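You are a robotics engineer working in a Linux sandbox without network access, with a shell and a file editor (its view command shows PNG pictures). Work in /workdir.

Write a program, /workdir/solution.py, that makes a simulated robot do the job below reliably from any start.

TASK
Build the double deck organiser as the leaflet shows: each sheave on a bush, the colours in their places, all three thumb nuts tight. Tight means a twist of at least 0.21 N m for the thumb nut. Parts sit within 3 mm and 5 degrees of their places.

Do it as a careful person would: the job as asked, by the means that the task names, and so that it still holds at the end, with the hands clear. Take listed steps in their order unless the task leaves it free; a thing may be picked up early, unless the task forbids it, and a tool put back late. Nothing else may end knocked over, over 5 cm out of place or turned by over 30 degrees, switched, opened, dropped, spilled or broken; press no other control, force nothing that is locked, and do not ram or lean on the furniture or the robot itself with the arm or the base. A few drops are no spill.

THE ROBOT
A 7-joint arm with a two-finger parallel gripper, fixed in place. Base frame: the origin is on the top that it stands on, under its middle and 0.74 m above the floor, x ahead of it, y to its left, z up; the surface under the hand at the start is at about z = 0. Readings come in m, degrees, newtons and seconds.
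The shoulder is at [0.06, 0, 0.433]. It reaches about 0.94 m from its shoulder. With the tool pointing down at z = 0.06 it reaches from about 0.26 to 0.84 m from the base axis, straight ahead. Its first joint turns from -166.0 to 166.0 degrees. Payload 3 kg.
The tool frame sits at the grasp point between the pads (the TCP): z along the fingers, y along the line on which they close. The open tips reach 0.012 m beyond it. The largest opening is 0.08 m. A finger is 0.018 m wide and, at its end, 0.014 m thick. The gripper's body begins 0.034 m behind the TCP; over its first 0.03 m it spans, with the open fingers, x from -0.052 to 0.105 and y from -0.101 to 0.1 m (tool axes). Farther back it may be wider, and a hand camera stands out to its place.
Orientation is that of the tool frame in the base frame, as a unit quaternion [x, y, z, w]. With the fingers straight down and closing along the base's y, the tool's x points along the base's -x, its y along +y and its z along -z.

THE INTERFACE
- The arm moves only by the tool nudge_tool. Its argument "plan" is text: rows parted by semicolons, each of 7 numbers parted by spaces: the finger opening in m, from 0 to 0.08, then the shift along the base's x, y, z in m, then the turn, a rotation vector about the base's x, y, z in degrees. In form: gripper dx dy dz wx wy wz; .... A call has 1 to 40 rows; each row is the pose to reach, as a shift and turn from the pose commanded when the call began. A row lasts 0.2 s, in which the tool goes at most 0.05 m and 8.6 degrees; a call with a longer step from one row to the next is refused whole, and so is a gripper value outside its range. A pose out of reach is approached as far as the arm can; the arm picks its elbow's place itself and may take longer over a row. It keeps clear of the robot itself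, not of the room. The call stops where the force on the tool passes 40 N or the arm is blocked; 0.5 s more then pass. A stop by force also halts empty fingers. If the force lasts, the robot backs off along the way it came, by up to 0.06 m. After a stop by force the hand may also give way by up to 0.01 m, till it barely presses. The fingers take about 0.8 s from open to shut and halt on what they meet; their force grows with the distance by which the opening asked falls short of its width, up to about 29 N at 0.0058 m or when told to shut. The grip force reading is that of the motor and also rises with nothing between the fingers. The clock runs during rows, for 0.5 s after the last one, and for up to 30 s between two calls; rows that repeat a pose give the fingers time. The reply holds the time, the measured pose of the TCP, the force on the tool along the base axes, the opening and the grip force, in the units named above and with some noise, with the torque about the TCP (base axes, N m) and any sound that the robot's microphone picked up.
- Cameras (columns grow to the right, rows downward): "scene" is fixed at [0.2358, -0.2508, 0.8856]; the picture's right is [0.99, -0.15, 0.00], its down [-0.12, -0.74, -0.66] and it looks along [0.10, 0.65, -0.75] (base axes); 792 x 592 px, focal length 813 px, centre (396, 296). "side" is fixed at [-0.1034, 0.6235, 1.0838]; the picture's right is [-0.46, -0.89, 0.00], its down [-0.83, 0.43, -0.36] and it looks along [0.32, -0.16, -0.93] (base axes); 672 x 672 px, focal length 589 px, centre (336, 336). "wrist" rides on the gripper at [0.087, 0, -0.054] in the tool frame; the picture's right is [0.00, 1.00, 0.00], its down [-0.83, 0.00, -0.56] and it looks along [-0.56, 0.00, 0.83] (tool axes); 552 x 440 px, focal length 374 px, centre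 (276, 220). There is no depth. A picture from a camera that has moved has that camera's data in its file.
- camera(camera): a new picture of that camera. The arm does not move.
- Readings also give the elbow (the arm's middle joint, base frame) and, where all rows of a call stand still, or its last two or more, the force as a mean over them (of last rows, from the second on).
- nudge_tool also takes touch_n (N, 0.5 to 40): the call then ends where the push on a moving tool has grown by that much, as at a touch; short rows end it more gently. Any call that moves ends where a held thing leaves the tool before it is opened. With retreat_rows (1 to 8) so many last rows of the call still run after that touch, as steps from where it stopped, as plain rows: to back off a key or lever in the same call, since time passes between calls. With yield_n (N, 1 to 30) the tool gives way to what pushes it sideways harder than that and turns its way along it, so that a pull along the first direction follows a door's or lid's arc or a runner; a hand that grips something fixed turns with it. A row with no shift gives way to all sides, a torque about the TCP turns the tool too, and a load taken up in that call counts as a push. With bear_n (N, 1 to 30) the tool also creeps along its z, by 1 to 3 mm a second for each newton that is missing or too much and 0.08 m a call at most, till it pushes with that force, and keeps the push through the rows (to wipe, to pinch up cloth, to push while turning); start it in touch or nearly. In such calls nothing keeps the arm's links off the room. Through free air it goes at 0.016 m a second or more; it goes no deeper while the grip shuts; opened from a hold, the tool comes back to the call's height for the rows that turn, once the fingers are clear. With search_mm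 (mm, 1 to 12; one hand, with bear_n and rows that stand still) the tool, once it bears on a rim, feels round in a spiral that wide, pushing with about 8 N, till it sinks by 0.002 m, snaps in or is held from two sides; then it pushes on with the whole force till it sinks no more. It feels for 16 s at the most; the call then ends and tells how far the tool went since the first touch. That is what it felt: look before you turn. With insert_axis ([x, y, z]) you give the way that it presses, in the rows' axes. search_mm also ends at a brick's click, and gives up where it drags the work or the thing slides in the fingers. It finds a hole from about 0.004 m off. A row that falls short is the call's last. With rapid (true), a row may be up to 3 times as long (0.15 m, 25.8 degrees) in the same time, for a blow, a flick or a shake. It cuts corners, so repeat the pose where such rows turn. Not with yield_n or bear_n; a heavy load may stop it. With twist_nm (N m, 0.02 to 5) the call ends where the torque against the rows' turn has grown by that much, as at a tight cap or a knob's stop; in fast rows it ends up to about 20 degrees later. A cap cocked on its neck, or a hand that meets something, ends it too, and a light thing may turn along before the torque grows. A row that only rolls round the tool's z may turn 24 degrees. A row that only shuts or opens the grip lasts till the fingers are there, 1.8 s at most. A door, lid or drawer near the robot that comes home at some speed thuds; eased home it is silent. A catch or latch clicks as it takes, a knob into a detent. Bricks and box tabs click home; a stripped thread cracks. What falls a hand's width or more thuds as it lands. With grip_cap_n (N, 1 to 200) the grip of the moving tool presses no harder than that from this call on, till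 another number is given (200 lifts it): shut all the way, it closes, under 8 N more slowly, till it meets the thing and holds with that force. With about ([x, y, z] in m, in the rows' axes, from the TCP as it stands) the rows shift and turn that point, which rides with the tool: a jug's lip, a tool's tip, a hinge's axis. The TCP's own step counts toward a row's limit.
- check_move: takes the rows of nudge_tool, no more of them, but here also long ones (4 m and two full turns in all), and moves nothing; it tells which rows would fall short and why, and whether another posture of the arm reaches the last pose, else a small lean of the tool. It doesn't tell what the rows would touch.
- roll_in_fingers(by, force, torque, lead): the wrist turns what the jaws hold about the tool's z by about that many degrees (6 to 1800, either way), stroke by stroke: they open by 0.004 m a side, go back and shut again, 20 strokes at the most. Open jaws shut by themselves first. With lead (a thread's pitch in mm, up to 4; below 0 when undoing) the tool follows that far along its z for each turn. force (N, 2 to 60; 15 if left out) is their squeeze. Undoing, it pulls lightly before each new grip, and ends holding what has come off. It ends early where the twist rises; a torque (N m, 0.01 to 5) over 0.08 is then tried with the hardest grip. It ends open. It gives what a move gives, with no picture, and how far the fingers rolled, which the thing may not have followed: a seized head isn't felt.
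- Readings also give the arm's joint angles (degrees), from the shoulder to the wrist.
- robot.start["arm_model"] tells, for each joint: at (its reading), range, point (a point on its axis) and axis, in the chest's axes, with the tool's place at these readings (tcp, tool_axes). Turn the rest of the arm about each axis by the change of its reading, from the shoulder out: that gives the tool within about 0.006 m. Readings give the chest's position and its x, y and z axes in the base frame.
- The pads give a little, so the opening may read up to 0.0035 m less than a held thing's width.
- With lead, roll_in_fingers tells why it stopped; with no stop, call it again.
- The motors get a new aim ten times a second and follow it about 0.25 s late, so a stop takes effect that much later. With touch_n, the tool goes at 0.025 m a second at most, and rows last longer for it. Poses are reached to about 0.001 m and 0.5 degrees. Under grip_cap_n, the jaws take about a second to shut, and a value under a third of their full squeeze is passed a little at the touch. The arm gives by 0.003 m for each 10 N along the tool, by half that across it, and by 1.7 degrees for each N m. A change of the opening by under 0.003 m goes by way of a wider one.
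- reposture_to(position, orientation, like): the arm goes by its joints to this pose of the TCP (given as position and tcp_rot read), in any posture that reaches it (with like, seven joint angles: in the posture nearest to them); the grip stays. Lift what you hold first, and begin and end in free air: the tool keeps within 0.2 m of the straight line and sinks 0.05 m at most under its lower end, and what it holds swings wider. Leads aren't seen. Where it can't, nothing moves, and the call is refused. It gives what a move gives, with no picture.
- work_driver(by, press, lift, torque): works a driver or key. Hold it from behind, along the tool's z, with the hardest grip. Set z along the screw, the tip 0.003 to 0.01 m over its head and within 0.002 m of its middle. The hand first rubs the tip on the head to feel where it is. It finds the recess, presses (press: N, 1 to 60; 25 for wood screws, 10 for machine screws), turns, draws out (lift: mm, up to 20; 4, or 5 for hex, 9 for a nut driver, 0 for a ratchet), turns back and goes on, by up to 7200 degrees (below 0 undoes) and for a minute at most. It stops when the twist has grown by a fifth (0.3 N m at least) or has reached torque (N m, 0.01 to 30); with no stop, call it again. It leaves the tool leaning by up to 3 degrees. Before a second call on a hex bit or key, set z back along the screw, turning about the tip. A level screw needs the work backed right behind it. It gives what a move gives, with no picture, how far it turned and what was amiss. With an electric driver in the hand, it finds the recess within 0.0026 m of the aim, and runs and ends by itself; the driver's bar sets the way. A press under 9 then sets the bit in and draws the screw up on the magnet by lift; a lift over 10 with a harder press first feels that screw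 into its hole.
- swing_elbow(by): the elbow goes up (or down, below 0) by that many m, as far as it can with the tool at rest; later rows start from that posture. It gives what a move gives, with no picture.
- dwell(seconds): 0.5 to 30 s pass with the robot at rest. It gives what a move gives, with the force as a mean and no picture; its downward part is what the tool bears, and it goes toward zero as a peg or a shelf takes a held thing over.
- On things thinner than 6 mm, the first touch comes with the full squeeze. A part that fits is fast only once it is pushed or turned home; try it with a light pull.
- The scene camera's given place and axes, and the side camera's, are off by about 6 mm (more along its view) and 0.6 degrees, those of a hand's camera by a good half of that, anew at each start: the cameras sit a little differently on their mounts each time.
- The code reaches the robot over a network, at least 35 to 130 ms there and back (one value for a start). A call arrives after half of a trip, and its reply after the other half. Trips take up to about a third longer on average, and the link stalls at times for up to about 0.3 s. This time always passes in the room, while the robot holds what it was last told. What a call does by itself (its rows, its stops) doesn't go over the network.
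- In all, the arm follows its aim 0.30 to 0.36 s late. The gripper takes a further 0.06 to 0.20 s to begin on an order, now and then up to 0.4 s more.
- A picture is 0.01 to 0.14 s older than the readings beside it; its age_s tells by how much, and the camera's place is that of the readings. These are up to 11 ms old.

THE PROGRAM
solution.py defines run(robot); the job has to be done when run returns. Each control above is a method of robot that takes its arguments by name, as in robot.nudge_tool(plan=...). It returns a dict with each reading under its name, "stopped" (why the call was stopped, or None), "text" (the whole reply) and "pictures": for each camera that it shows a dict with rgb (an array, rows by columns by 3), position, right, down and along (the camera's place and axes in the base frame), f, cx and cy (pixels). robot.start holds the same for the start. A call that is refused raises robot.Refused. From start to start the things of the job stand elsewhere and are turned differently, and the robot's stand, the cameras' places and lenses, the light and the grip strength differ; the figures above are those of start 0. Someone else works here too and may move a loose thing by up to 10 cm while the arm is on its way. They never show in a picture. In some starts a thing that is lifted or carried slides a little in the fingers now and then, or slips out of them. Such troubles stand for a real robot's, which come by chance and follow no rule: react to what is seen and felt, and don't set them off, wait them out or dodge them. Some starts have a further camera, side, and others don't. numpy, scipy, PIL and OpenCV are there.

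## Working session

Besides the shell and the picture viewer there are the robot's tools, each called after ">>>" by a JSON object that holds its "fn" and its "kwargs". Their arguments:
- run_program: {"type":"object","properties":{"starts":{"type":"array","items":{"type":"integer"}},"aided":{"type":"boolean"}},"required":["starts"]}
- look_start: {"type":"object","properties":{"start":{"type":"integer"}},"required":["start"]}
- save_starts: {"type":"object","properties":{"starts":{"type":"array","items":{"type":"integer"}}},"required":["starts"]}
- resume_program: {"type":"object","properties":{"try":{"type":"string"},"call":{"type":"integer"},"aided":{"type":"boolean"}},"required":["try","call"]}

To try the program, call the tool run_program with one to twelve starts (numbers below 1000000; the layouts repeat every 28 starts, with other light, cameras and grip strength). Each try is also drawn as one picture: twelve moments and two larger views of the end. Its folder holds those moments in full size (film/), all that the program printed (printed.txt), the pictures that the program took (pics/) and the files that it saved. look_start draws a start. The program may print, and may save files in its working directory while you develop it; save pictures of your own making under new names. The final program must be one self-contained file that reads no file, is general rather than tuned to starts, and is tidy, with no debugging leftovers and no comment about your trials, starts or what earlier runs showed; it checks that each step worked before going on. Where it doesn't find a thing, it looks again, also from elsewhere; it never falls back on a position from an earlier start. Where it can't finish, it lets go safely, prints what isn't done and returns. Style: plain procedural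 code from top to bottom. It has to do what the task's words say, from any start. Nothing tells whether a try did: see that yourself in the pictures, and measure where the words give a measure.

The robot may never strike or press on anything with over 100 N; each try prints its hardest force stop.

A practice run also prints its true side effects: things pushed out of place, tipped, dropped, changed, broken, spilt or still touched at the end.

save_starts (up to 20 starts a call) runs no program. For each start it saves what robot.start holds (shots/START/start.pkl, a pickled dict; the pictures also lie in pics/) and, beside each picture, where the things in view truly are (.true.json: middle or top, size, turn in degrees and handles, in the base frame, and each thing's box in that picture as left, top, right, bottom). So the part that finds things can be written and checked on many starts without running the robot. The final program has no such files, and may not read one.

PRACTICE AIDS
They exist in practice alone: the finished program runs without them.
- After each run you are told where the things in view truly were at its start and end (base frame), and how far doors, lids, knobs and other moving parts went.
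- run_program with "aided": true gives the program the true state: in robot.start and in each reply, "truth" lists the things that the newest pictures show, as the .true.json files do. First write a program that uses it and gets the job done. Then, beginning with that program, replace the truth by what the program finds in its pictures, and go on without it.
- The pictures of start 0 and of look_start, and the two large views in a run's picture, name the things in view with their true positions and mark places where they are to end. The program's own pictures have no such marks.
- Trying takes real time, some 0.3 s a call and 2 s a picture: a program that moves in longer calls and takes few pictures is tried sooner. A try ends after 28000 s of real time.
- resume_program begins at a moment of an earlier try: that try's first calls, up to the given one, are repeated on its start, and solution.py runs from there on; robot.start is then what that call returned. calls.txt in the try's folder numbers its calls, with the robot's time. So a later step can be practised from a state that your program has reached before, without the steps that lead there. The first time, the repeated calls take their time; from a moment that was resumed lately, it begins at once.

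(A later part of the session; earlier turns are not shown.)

```bash
cd /workdir && ls && wc -l src/*.py && cat mk.sh && cat src/a_head.py src/b_move.py
```

```text
__pycache__
base0.npy
base1.npy
base13.npy
base19.npy
base3.npy
base7.npy
cal.pkl
calib0.py
conv.py
dev.py
f1.py
f2.py
f3.py
lib0.py
lib1.py
mech1.py
mk.sh
mont.py
pics
runs
shots
solution.py
src
src_v1
start0
t.py
t2.py
t3.py
t4.py
t5.py
t6.py
t7.py
t8.py
t9.py
u1.py
u2.py
u3.py
u4.py
u5.py
u6.py
v
    79 src/a_head.py
   119 src/b_move.py
    94 src/c_pic.py
   126 src/d_cal.py
   149 src/e_parts.py
   241 src/f_room.py
    51 src/g_survey.py
   179 src/g_tumble.py
   315 src/h_plan.py
   510 src/i_work.py
    51 src/z_collect.py
    54 src/z_dev.py
    42 src/z_probe.py
  2010 total
#!/bin/bash
cd /workdir; cat src/[a-y]_*.py src/z_dev.py > solution.py; python3 -m py_compile solution.py && python3 -m pyflakes solution.py 2>/dev/null; wc -l solution.py
"""Build the double deck organiser: bushes, sheaves, two plates and three thumb nuts.

The wrist camera finds the base, the parts and what stands in the way. Each part is
looked at closely, gripped, felt onto its stud and checked before the next one. A part
that has fallen is searched for, set upright on a clear spot and taken from there.

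Lengths are in metres and angles in degrees. A pose is (x, y, z, yaw, roll, tilt): the
tool points down, turned by yaw; roll lifts one finger, and tilt leans the tool about the
line on which the fingers close. A part has its middle "at" and "axes", with z along its bore.
"""
import cv2
import numpy as np
from scipy import ndimage
from scipy.optimize import least_squares, linear_sum_assignment
from scipy.spatial.transform import Rotation

UP = np.array([0.0, 0.0, 1.0])
TOOL_DOWN = np.diag([-1.0, 1.0, -1.0])

# The base, in its own frame: x along the studs toward the orange label.
WOOD = (0.119, 0.039, 0.016)  # half length, half width, top
BED = (0.0946, 0.0246, 0.022)
BED_EDGE = (0.0178, 0.0203)  # heights of its outline on a side that faces the camera, and on one that does not
LABEL_X = 0.108
STUDS = (0.062, 0.0, -0.062)
STUD_TOP = 0.080

CAMERA_IN_TOOL = np.array([0.0866, 0.0, -0.0532])
CAMERA_AXES = np.array([[0.0, -0.8262, -0.5634], [1.0, 0.0, 0.0], [0.0, -0.5634, 0.8262]])
YAW_RANGE = (-100.0, 190.0)  # what the last joint allows, counted from the tool's bearing
HIGH, NEAR = 0.40, 0.36  # height and radius at which the arm may swing before it knows the room

WIDE_LOOKS = ((-0.42, 0.14, 0.45, -30, 5), (-0.33, 0.17, 0.45, -5, 3), (-0.28, 0.06, 0.46, -10, 20), (-0.12, -0.19, 0.46, 0, 25),
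              (0.10, -0.20, 0.46, 0, 25), (0.10, 0.03, 0.46, 0, 25), (-0.12, 0.03, 0.46, 0, 25),
              (0.0, 0.17, 0.44, 10, 0), (0.14, -0.16, 0.45, 90, 12), (-0.04, -0.16, 0.46, 175, 15),
              (0.14, 0.0, 0.45, 80, 12))
CLOSE_LOOKS = ((0.0, 0.0, 0.30, 90, 15), (-0.02, 0.0, 0.22, 90, 10), (0.0, 0.0, 0.22, 45, 5),
               (0.0, 0.0, 0.24, 0, 25), (0.0, 0.0, 0.22, -40, 5), (0.0, 0.0, 0.19, -85, 0), (0.0, 0.0, 0.19, 95, 0))

RINGS = {"bush": (0.010, 0.0045, 0.015), "sheave": (0.025, 0.0105, 0.014),
         "nut": (0.014, 0.004, 0.015)}  # radius, bore radius, height
PLATE = (0.095, 0.020, 0.006)  # half length, half width, thickness
PLATE_HOLE = 0.005
COLLAR = (0.009, 0.005)  # under the nut's head: radius, height
WIDTH = {"plate": 2 * PLATE[1], **{kind: 2 * sizes[0] for kind, sizes in RINGS.items()}}
HEIGHT = {"plate": PLATE[2], **{kind: sizes[2] for kind, sizes in RINGS.items()}}
CHAMFERS = {"bush": 0.0012, "sheave": 0.0008, "nut": 0.0004, "plate": 0.0008}  # edges show so far below the top
RACK_TOP = 0.014
HUES = {"red": 0.0, "yellow": 45.0, "green": 135.0, "blue": 215.0}
CELL = 0.002
BOARD_TOP = 0.29
STAND = ((-0.20, -0.13, 0.06), (0.135, 0.20, 0.10))  # corners of the slab under the robot
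WALL_GAP = 0.011  # from the table's edge to the wall behind it
WORK_AREA = (0.43, 0.48)  # how far from the base its parts can lie

# The hand, in the tool's frame: corners of boxes, and how thick a finger is up from its tip.
HAND = (((-0.022, -0.104, -0.100), (0.022, 0.101, -0.035)), ((-0.032, -0.075, -0.100), (0.032, 0.075, -0.060)),
        ((-0.052, -0.016, -0.085), (-0.030, 0.016, -0.045)), ((0.030, -0.012, -0.100), (0.090, 0.012, -0.075)),
        ((-0.030, -0.085, -0.150), (0.030, -0.040, -0.105)))
CAMERA_BODY = ((-0.016, -0.011, -0.030), (0.016, 0.013, -0.002))
FINGER = ((0.012, 0.016), (0.0, 0.019), (-0.012, 0.023), (-0.024, 0.026))
TIP = 0.012
PAD = 0.006  # the point of the pads that is put on a part lies so far from the tips
SHOULDER = np.array([0.06, 0.0, 0.433])
MARGINS = (0.002, 0.004, 0.006, 0.008, 0.012)
HOVER = 0.085
TILTS = (0, 6, -6, 12, -12, 18, -18, 25, -25, 35, 43, 50)
ROLLS = (0, 6, -6, 12, -12, 20, -20, 28, -28)
STEEP_TILTS = (-32, -38, -44, 58, 66)  # with the finger tips on top of a part
DRAGS = (0.012, 0.024, 0.036, 0.048)

# From the leaflet: each layer's parts from the orange label on, and the height at which they sit.
LAYERS = ((("bush",) * 3, 0.022), (("red sheave", "white sheave", "green sheave"), 0.022), (("middle plate",), 0.037),
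          (("bush",) * 3, 0.043), (("yellow sheave", "blue sheave", "black sheave"), 0.043), (("cover plate",), 0.058),
          (("nut",) * 3, 0.064))
LOWEST_TCP = STUD_TOP - 0.0335  # keeps the palm off the stud
NUT_START = 0.072
PITCH = 1.25
TWISTS = (0.30, 0.30, 0.30, 0.27, 0.25)  # N m, the lower ones for fingers that slip on the nut


# ---------------------------------------------------------------- moving the arm

def turn_z(angle):
    return Rotation.from_euler("z", angle, degrees=True).as_matrix()


def tool_axes(pose):
    """Rotation matrix of the tool at a pose, or matrices at an array of poses."""
    return Rotation.from_euler("ZXY", np.asarray(pose)[..., 3:], degrees=True).as_matrix() @ TOOL_DOWN


def bearing(point):
    return np.degrees(np.arctan2(point[1], point[0]))


def wrap(angle):
    return (angle + 180.0) % 360.0 - 180.0


def yaw_within_range(yaw, point):
    """The same yaw, counted so that the last joint stays nearest to its middle."""
    middle = bearing(point) + np.mean(YAW_RANGE)
    return middle + wrap(yaw - middle)


def yaws_round(point, first, step):
    """The yaws that the last joint allows at a point, in steps from the first."""
    yaws = yaw_within_range(first + np.arange(0.0, 360.0, step), point)
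    return yaws[abs(yaws - bearing(point) - np.mean(YAW_RANGE)) < np.ptp(YAW_RANGE) / 2]


def turned_poses(yaws, rolls, tilts):
    """Poses at the origin with every combination of these angles."""
    angles = np.stack(np.meshgrid(yaws, rolls, tilts), axis=-1).reshape(-1, 3)
    return np.column_stack([np.zeros(angles.shape), angles])


def shifted(pose, shift):
    return pose + np.r_[shift, 0.0, 0.0, 0.0]


def measured_axes(job):
    return Rotation.from_quat(job["reading"]["tcp_rot"]).as_matrix()


def adopt_measured_pose(job):
    """After a stop the commanded pose is no longer the one asked for."""
    reading = job["reading"]
    axes = measured_axes(job)
    yaw, roll, tilt = Rotation.from_matrix(axes @ TOOL_DOWN).as_euler("ZXY", degrees=True)
    by_joint = bearing(reading["position"]) - reading["joint angles"][6]
    job["pose"] = np.r_[reading["position"], by_joint + wrap(yaw - by_joint), roll, tilt]
    job["axes"] = axes
    job["settled"] = 1


def between(start, goal, shares):
    """Poses on the way from start to goal; long ways bend round the robot's stand."""
    shares = np.asarray(shares)[:, None]
    poses = start + shares * (goal - start)
    ends = np.array([[np.hypot(*p[:2]), np.radians(bearing(p))] for p in (start, goal)])
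    if abs(ends[1, 1] - ends[0, 1]) > 0.35:
        radius, angle = (ends[0] + shares * (ends[1] - ends[0])).T
        poses[:, 0], poses[:, 1] = radius * np.cos(angle), radius * np.sin(angle)
    return poses


def plan_text(job, poses):
    turns = Rotation.from_matrix(tool_axes(poses) @ job["axes"].T).as_rotvec(degrees=True)
    rows = np.column_stack([np.full(len(poses), job["opening"]), poses[:, :3] - job["pose"][:3], turns])
    return ";".join(" ".join(f"{value:.5f}" for value in row) for row in rows)


def send(job, poses, **options):
    """Run one call of rows. True if it ran to its end."""
    reading = job["robot"].nudge_tool(plan=plan_text(job, poses), **options)
    job["reading"] = reading
    miss = np.array(reading["position"]) - poses[-1, :3]
    if reading["stopped"] or "out of reach" in reading["text"]:
        adopt_measured_pose(job)
        return False
    moved = np.linalg.norm(poses[-1] - job["pose"]) > 1e-6
    job["pose"], job["axes"] = poses[-1].copy(), tool_axes(poses[-1])
    if moved and np.linalg.norm(reading["force"]) < 3.0 and np.linalg.norm(miss) < 0.008:
        job["settled"] = min(job["settled"] + 1, 6)
        job["pose"][:3] += miss / job["settled"]
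    return True


def move(job, goal, step=0.04, **options):
    """Go to a pose, starting and ending softly. True if nothing stopped the arm."""
    start = job["pose"].copy()
    way = between(start, goal, np.linspace(0, 1, 9))
    length = np.linalg.norm(np.diff(way[:, :3], axis=0), axis=1).max() * 8
    turn = np.linalg.norm(goal[3:] - start[3:])
    count = int(max(2, np.ceil(1.5 * max(length / step, turn / 7.5))))
    shares = np.arange(1, count + 1) / count
    poses = between(start, goal, shares ** 2 * (3 - 2 * shares))
    calls = int(np.ceil(max(count / 38, turn / 110)))
    return all(send(job, rows, **options) for rows in np.array_split(poses, calls))


def set_fingers(job, opening):
    job["opening"] = opening
    send(job, job["pose"][None])
    return job["reading"]["opening"]


def objection(job, waypoints):
    """Why the arm cannot follow these poses from where it is; empty if it can."""
    ends = [job["pose"], *waypoints]
    poses = []
    for start, goal in zip(ends, ends[1:]):
        count = 1 + int(max(np.linalg.norm(goal[:3] - start[:3]) / 0.15, abs(goal[3] - start[3]) / 50))
        poses.extend(between(start, goal, np.arange(1, count + 1) / count))
    answer = job["robot"].check_move(plan=plan_text(job, np.array(poses)))
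    return answer if "would fall short" in answer else ""
```

```bash
cd /workdir && cat src/h_plan.py
```

```text
# ---------------------------------------------------------------- finding a way

def hand_points(opening, with_gap=False):
    """Points on the fingers, the gripper, its camera and the wrist; also on the gap between the tips if asked."""
    finger = np.concatenate([block((-0.009, opening / 2, z - 0.012), (0.009, opening / 2 + thick, z), 0.006)
                             for z, thick in FINGER])
    gap = [block((-0.008, -opening / 2, 0.01), (0.008, opening / 2, TIP), 0.008)] if with_gap else []
    return np.concatenate([finger, finger * [1, -1, 1], *gap, block(*CAMERA_BODY, 0.007) @ CAMERA_AXES.T + CAMERA_IN_TOOL,
                           *(block(low, high, 0.009) for low, high in HAND),
                           drum(0.046, -0.15, -0.105, 0.015), drum(0.055, -0.29, -0.15, 0.02)])


def solid_heights(job, without=None):
    """How high everything solid stands but one part; the thin studs and the open rack are left out."""
    solids = job["built"] + [body(part) for part in job["parts"] if part is not without]
    return np.maximum(heights_of(job["room"], solids), job["room"]["fixed"])


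def height_map(job, without=None):
    """How high everything stands but the part that is to be gripped; -1 over bare table."""
    heights = np.maximum(solid_heights(job, without), job["room"]["studs"])
    return heights if without and without["kind"] == "plate" else np.maximum(heights, job["room"]["rack"])


def with_margins(heights):
    return [cv2.dilate(heights, disc(round(margin / CELL))) + margin for margin in MARGINS]


def clearance(room, levels, points, poses):
    """For each pose, the widest margin by which these points of the tool keep off everything."""
    margins = np.zeros(len(poses))
    for batch in np.array_split(np.arange(len(poses)), 1 + len(poses) // 200) if len(poses) else []:
        world = np.float32(points) @ np.float32(tool_axes(poses[batch])).transpose(0, 2, 1)
        world += poses[batch, None, :3]
        under = np.ravel_multi_index(cells(room, world), levels[0].shape)
        passed = sum((world[..., 2] > level.take(under)).all(axis=1) for level in levels)
        margins[batch] = np.r_[0.0, MARGINS][passed * (world[..., 2].min(axis=1) > 0.001)]
    return margins


def in_sight(room, heights, eyes, target):
    points = target + np.geomspace(0.02, 1.0, 80)[:, None, None] * (eyes - target)
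    return (points[..., 2] > heights[cells(room, points)]).all(axis=0)


def without_hidden(room, heights, view, height):
    """The view without the pixels in which something higher hides what lies at this height."""
    rows, columns = view["free"].shape
    ways = rays(view, np.mgrid[0:columns:2, 0:rows:2].T.reshape(-1, 2))
    ways /= ways[:, 2:].clip(None, -0.05)
    hidden = np.any([heights[cells(room, view["eye"] + ways * (level - view["eye"][2]))] > level
                     for level in height + np.arange(0.005, 0.075, 0.003)], axis=0)
    hidden = cv2.resize(np.uint8(hidden).reshape(-1, (columns + 1) // 2), (columns, rows))
    return dict(view, free=view["free"] & (hidden == 0))


def arm_strain(poses):
    """How far the wrist would be outside the range in which the arm is at ease."""
    axes = tool_axes(poses)
    flange = poses[:, :3] - 0.21 * axes[..., 2] - SHOULDER
    inward = -flange + axes[..., 2] * (flange * axes[..., 2]).sum(axis=1, keepdims=True)
    distance = np.linalg.norm(flange + 0.088 * inward / np.linalg.norm(inward, axis=1, keepdims=True), axis=1)
    return np.maximum(0.25 - distance, distance - 0.68).clip(0)


def pose_costs(job, levels, points, poses):
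    """What speaks against each pose: a small margin, a strained arm, a lean and a long turn."""
    return (0.016 / clearance(job["room"], levels, points, poses).clip(1e-6) + 80 * arm_strain(poses)
            + abs(poses[:, 3:] - [job["pose"][3], 0.0, 0.0]) @ [1 / 300, 1 / 12, 1 / 20])


def cheapest_first(choices):
    return sorted(choices, key=lambda choice: choice["cost"])


def way_is_clear(job, levels, points, stops):
    """A wide margin all the way; only its ends may be as tight as they are."""
    legs = []
    for start, goal in zip(stops, stops[1:]):
        length = np.linalg.norm(goal[:3] - start[:3]) + np.radians(abs(goal[3:] - start[3:])) @ [0.11, 0.25, 0.25]
        legs.append(between(start, goal, np.linspace(0, 1, 2 + int(length / 0.012))))
    poses = np.concatenate(legs)
    margins = clearance(job["room"], levels, points, poses)
    needed = np.full(len(poses), MARGINS[-1])
    for end in (0, -1):
        needed[np.linalg.norm(poses[:, :2] - poses[end, :2], axis=1) < 0.04] = 0.0
    tight = max(min(margins[0], margins[-1]) - 0.0021, 0.001 * (margins[0] > 0))
    return (margins >= np.maximum(needed, tight)).all() and margins[-1] > 0


def find_way(job, goal, then=()):
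    """Stops on the lowest clear way to a goal, turning over the base if there is no room elsewhere."""
    start = job["pose"]
    points = hand_points(job["reading"]["opening"])
    if job["held"]:
        points = np.r_[points, job["held"]["points"]]
    levels = with_margins(height_map(job))
    refused = []
    for height in min(start[2], goal[2]) + np.array([0.0, 0.03, 0.07, 0.12, 0.18, 0.25, 0.32]):
        first, last = (np.r_[pose[:2], max(pose[2], height), pose[3:]] for pose in (start, goal))
        hubs = [np.r_[job["base"][:2] * share, max(height, 0.15)] for share in (1.0, 0.75)]
        for middle in [[], *([np.r_[hub, start[3:]], np.r_[hub, goal[3:]]] for hub in hubs)]:
            stops = [start, first, *middle, last, goal]
            stops = [stop for before, stop in zip(stops, stops[1:]) if abs(stop - before).max() > 1e-4] or [goal]
            if refused.count(len(middle)) < 3 and way_is_clear(job, levels, points, [start, *stops]):
                reason = objection(job, [*stops, *then])
                if not reason or "no clear posture" in reason:
                    return None if reason else stops
                refused.append(len(middle))
    return None


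def follow(job, stops):
    return all(move(job, stop, 0.03) for stop in stops)


def unwind(job):
    """Bring an arm that has twisted itself back to its easy posture, high over the table."""
    angle = bearing(job["base"])
    place = turn_z(angle) @ [0.42, 0.0, 0.36]
    aloft = np.r_[job["pose"][:2], place[2], job["pose"][3:]]
    goals = np.r_[place, job["pose"][3], 0.0, 0.0], np.r_[place, angle, 0.0, 0.0], aloft
    stops = next(filter(None, (find_way(job, goal) for goal in goals)), None)
    if stops and follow(job, stops):
        turn = Rotation.from_matrix(tool_axes(goals[1])).as_quat()
        job["reading"] = job["robot"].reposture_to(position=place.tolist(), orientation=turn.tolist(),
                                                   like=[angle, -10.0, 0.0, 152.0, 0.0, 38.0, 0.0])
        adopt_measured_pose(job)


def go_to_best(job, choices, hover):
    """Go so high over the best of these choices that the arm can reach. None if there is none."""
    if job["reading"]["elbow"][2] < 0.5:
        job["reading"] = job["robot"].swing_elbow(by=0.25)
    for again in (False, True):
        refused = []
        for choice in choices:
            pose = choice["pose"]
            if len(refused) < 8 and not any((abs(pose - other) < (0.04, 0.04, 0.04, 18, 7, 10)).all() for other in refused):
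                stops = find_way(job, shifted(pose, hover * UP), [pose] if hover else [])
                if stops:
                    return choice if follow(job, stops) else None
                refused.append(pose)
        if again or not refused or abs(job["reading"]["joint angles"][2]) < 60:
            return None
        unwind(job)


def look_round(job, target, height, count):
    """Pictures of a place from several sides, each unlike those before."""
    heights = height_map(job)
    poses = np.array([viewpoint(target, height + rise, yaw, tilt)
                      for rise in (0.0, 0.06, 0.14) for yaw in range(0, 360, 15) for tilt in (0, 15, 30)])
    eyes = poses[:, :3] + tool_axes(poses) @ CAMERA_IN_TOOL
    turned = poses[:, 3] - np.degrees(np.arctan2(poses[:, 1], poses[:, 0])) - np.mean(YAW_RANGE)
    good = ((clearance(job["room"], with_margins(heights), hand_points(job["reading"]["opening"]), poses) == MARGINS[-1])
            & in_sight(job["room"], heights, eyes, target + 0.014 * UP) & (abs(turned) < np.ptp(YAW_RANGE) / 2))
    hidden = np.mean([~in_sight(job["room"], heights, eyes, target + point) for point in drum(0.008, 0, 0, 0.007)], axis=0)
    costs = 10 * eyes[:, 2] + 80 * arm_strain(poses) + poses[:, 5] / 50 + 2 * hidden
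    views = []
    for _ in range(count):
        order = np.argsort(costs + abs(poses[:, 3] - job["pose"][3]) / 150)
        if go_to_best(job, [{"pose": poses[n]} for n in order if good[n]], 0.0):
            views.append(view_with_table(job))
            costs += 30 * (0.6 * height - np.linalg.norm((eyes - views[-1]["eye"])[:, :2], axis=1)).clip(0)
    return views


def view_with_table(job):
    view = take_view(job)
    return dict(view, table=bare_table(view, job["tint"]), telling=view["free"])


# ---------------------------------------------------------------- choosing how to handle a part

def stud_through(job, part):
    """The stud that passes through a part, if any."""
    studs = [0.0] if part["kind"] == "plate" else STUDS
    on = [stud for stud in studs if np.hypot(*(on_base(job["base"], [stud, 0, 0]) - part["at"])[:2]) < WIDTH[part["kind"]] / 5]
    return on[0] if on and body(part)[:, 2].min() < STUD_TOP - 0.004 else None


def lean_in_hand(part, poses):
    """The tilt at which a part, gripped at these poses, would be upright."""
    axis = part["axes"][:, 2] @ tool_axes(poses)
    lean = np.degrees(np.arctan2(axis[:, 0], -axis[:, 2]))
    return lean if part["kind"] == "nut" else wrap(2 * lean - 24) / 2 + 12


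def grip_turns(part, tilts):
    """Turns of the tool with the jaws across a part or, for a ring on its rim, on its faces: (poses, widths)."""
    axis = part["axes"][:, 2] * np.copysign(1.0, part["axes"][2, 2])
    first = bearing(part["axes"][:, 0] if part["kind"] == "plate" or axis[2] > 0.9999 else axis)
    poses = turned_poses(yaws_round(part["at"], first, 180.0 if part["kind"] == "plate" else 5.0), [0.0], tilts)
    sideways = tool_axes(poses)[..., 1] @ axis
    on_faces = abs(sideways) > 0.99 * np.hypot(*axis[:2]) + (axis[2] > 0.4)
    poses[:, 4] = np.where(on_faces, np.degrees(np.arcsin(axis[2])) * np.sign(sideways),
                           np.degrees(np.arctan2(-sideways, axis[2] + 1e-3)))
    if part["kind"] == "plate":
        poses[:, 5] -= lean_in_hand(part, poses * [1, 1, 1, 1, 1, 0])
    good = abs(poses[:, 4]) < 16
    return poses[good], np.where(on_faces, HEIGHT[part["kind"]], WIDTH[part["kind"]])[good]


def grip_offsets(part, width, awkward):
    """Where the open jaws may be, from a part's middle: (cost, along, aside, lift, opening), best first."""
    plate = part["kind"] == "plate"
    alongs = (0.0, 0.012, -0.012, 0.024, -0.024) if plate else (0.0, 0.004, -0.004, 0.0065, -0.0065)[:5 if awkward else 3]
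    asides = [(0.0, 0.006, 0.0), (0.0, 0.003, 0.5)]
    if awkward or plate:
        asides += [(share * (0.037 - width / 2), 0.003, 1.5 + abs(share)) for share in (0.5, -0.5, 1.0, -1.0)]
    lifts = (0.0,) if part["sure"] or not awkward else (0.0, 0.0028) if plate else (0.0, 0.003, 0.006)
    return sorted((cost + (50 if plate else 300) * abs(along) + 900 * lift, along, aside, lift, min(width + 2 * (gap + abs(aside)), 0.08))
                  for along in alongs for aside, gap, cost in asides for lift in lifts)


def placed_for_grip(part, turns, width, along, aside, lift):
    """These turns of the tool with the pads on a part; those that would barely catch it are left out."""
    kind, axes = part["kind"], tool_axes(turns)
    on_faces = width < WIDTH[kind]
    middle = part["at"] + part["axes"][:, 2] * (COLLAR[1] / 2 if kind == "nut" and not on_faces else 0.0)
    ahead = frames(np.tile(part["axes"][:, 2] if kind == "plate" else UP, (len(turns), 1)), axes[..., 1])[..., 1]
    pads = middle + along * ahead - aside * axes[..., 1]
    depth = abs(axes[:, 2]) @ [0.009, 0.0, PAD]
    if kind == "plate":
        tips = np.maximum(pads[:, 2] - 0.0035, 0.0018) + lift
        top = pads[:, 2] + 0.004
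    else:
        tips = np.maximum(pads[:, 2] - depth, body(part)[:, 2].min() + 0.003) + lift
        top = part["at"][2] + (0.4 * WIDTH[kind] if on_faces else abs(part["axes"][2, 2]) * HEIGHT[kind] / 2)
    pads[:, 2] = tips + depth
    return np.column_stack([pads - axes[..., 2] * (TIP - PAD), turns[:, 3:]])[tips < top - 0.0025]


def grip_choices(job, part, awkward):
    """Ways to grip a part that keep clear of everything else, best first."""
    heights = height_map(job, part)
    levels, choices = with_margins(heights), []
    plate, upright = part["kind"] == "plate", part["axes"][2, 2] > 0.9999
    turns, widths = grip_turns(part, [0] if not awkward else TILTS[:7] if plate else TILTS)
    for width in np.unique(widths):
        for cost, along, aside, lift, opening in grip_offsets(part, width, awkward):
            poses = placed_for_grip(part, turns[widths == width], width, along, aside, lift)
            if not len(poses) or sum(choice["cost"] < cost + 4 for choice in choices) > 30:
                continue
            costs = cost + pose_costs(job, levels, hand_points(opening, stud_through(job, part) is None), poses)
            lean = lean_in_hand(part, poses)
            square = (abs(lean) < 1.0) & (plate or (upright and lift < 0.004))
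            askew = abs(lean - lean.clip(min(TILTS), max(TILTS))) if width == WIDTH[part["kind"]] else 90.0
            eyes = poses[:, :3] + HOVER * UP + tool_axes(poses) @ CAMERA_IN_TOOL
            hidden = ~in_sight(job["room"], heights, eyes, part["at"] + 0.008 * UP) & part["sure"]
            totals = costs + 3 * hidden + (6.0 if plate else 2.0) * ~square + askew / 6
            choices += [{"cost": totals[n], "pose": poses[n], "opening": opening, "width": width,
                         "square": square[n], "hidden": hidden[n]} for n in np.flatnonzero(costs < 20)]
    return cheapest_first(choices)


def roominess(job, without=None):
    """How good each cell is for a part to lie in, and which cells are bare table."""
    room, grid = job["room"], job["room"]["grid"]
    bare = cv2.morphologyEx(room["bare"].astype(np.uint8), cv2.MORPH_CLOSE, disc(20)) > 0
    bare &= room["open"] & (height_map(job, without) < 0)
    space = CELL * cv2.distanceTransform(bare.astype(np.uint8), cv2.DIST_L2, 5)
    reach = np.linalg.norm(grid, axis=2)
    return (space.clip(0, 0.07) - 0.08 * np.linalg.norm(grid[..., :2] - 0.8 * job["base"][:2], axis=2)
            - 0.5 * abs(reach - reach.clip(0.38, 0.62))), bare


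def drag_choices(job, part):
    """Ways to put the shut finger tips on a part and draw it toward more room, best first."""
    room, heights = job["room"], height_map(job, part)
    levels, points = with_margins(heights), hand_points(0.0)
    poses = turned_poses(yaws_round(part["at"], 0.0, 5.0), ROLLS, TILTS + STEEP_TILTS)
    axes = tool_axes(poses)
    corners = np.column_stack([-np.sign(axes[:, 2, :2].round(3)) * [0.009, 0.014], np.full(len(poses), TIP)])
    rise = min(HEIGHT[part["kind"]] / max(abs(part["axes"][2, 2]), 0.01), WIDTH[part["kind"]]) / 2
    poses[:, :3] = part["at"] + rise * UP - np.einsum("ijk,ik->ij", axes, corners)
    costs = pose_costs(job, levels, points, poses)
    best = np.argsort(costs)[:min(250, np.count_nonzero(costs < 25))]
    poses, costs, choices = poses[best], costs[best], []
    worth, _ = roominess(job, part)
    for angle in job["base"][2] + np.arange(0, 360, 22.5):
        margins = MARGINS[-1]
        for length in DRAGS[:2] if part["kind"] == "plate" else DRAGS:
            way = turn_z(angle) @ [length, 0.0, 0.0]
            moved = 0.9 * body(part) + 0.1 * part["at"] + way
            if (moved[:, 2] + 0.003 < heights[cells(room, moved)]).any():
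                break
            margins = np.minimum(margins, clearance(room, levels, points, shifted(poses, way)))
            gain = worth[cells(room, part["at"] + way)] - worth[cells(room, part["at"])] + 0.3 * length
            choices += [{"cost": costs[n] + 0.008 / margins[n] - 200 * gain, "pose": poses[n], "opening": 0.0, "way": way}
                        for n in np.flatnonzero(margins)]
    return cheapest_first(choices)


def set_down_choices(job):
    """Poses that put the held part on a clear spot of the table, as nearly upright as may be, best first."""
    held, grid = job["held"], job["room"]["grid"]
    worth, bare = roominess(job)
    levels = with_margins(np.where(bare, -1.0, height_map(job).clip(0.004)).astype(np.float32))
    hand = hand_points(held["width"] + 0.008)
    choices = []
    for cell in peaks(worth, 15, -1.0)[:10]:
        poses = turned_poses(yaws_round(grid[cell], 0.0, 10.0), [0.0], [*TILTS, np.clip(held["lean"], min(TILTS), max(TILTS))])
        axes = tool_axes(poses)
        poses[:, :3] = grid[cell] - axes @ held["offset"]
        poses[:, 2] = 0.0012 - np.minimum((axes[:, 2] @ held["points"].T).min(axis=1), (axes[:, 2] @ hand.T).min(axis=1) - 0.001)
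        rising = axes[:, 2] @ held["axes"][:, 2]
        askew = np.degrees(np.arccos((rising if held["part"]["kind"] == "nut" else abs(rising)).clip(-1, 1)))
        costs = pose_costs(job, levels, np.r_[hand, held["points"]], poses) - 40 * worth[cell]
        totals = costs + np.minimum(askew, 48 + abs(askew - 90)) / 6
        choices += [{"cost": totals[n], "pose": poses[n]} for n in np.flatnonzero(costs < 20)]
    return cheapest_first(choices)
```

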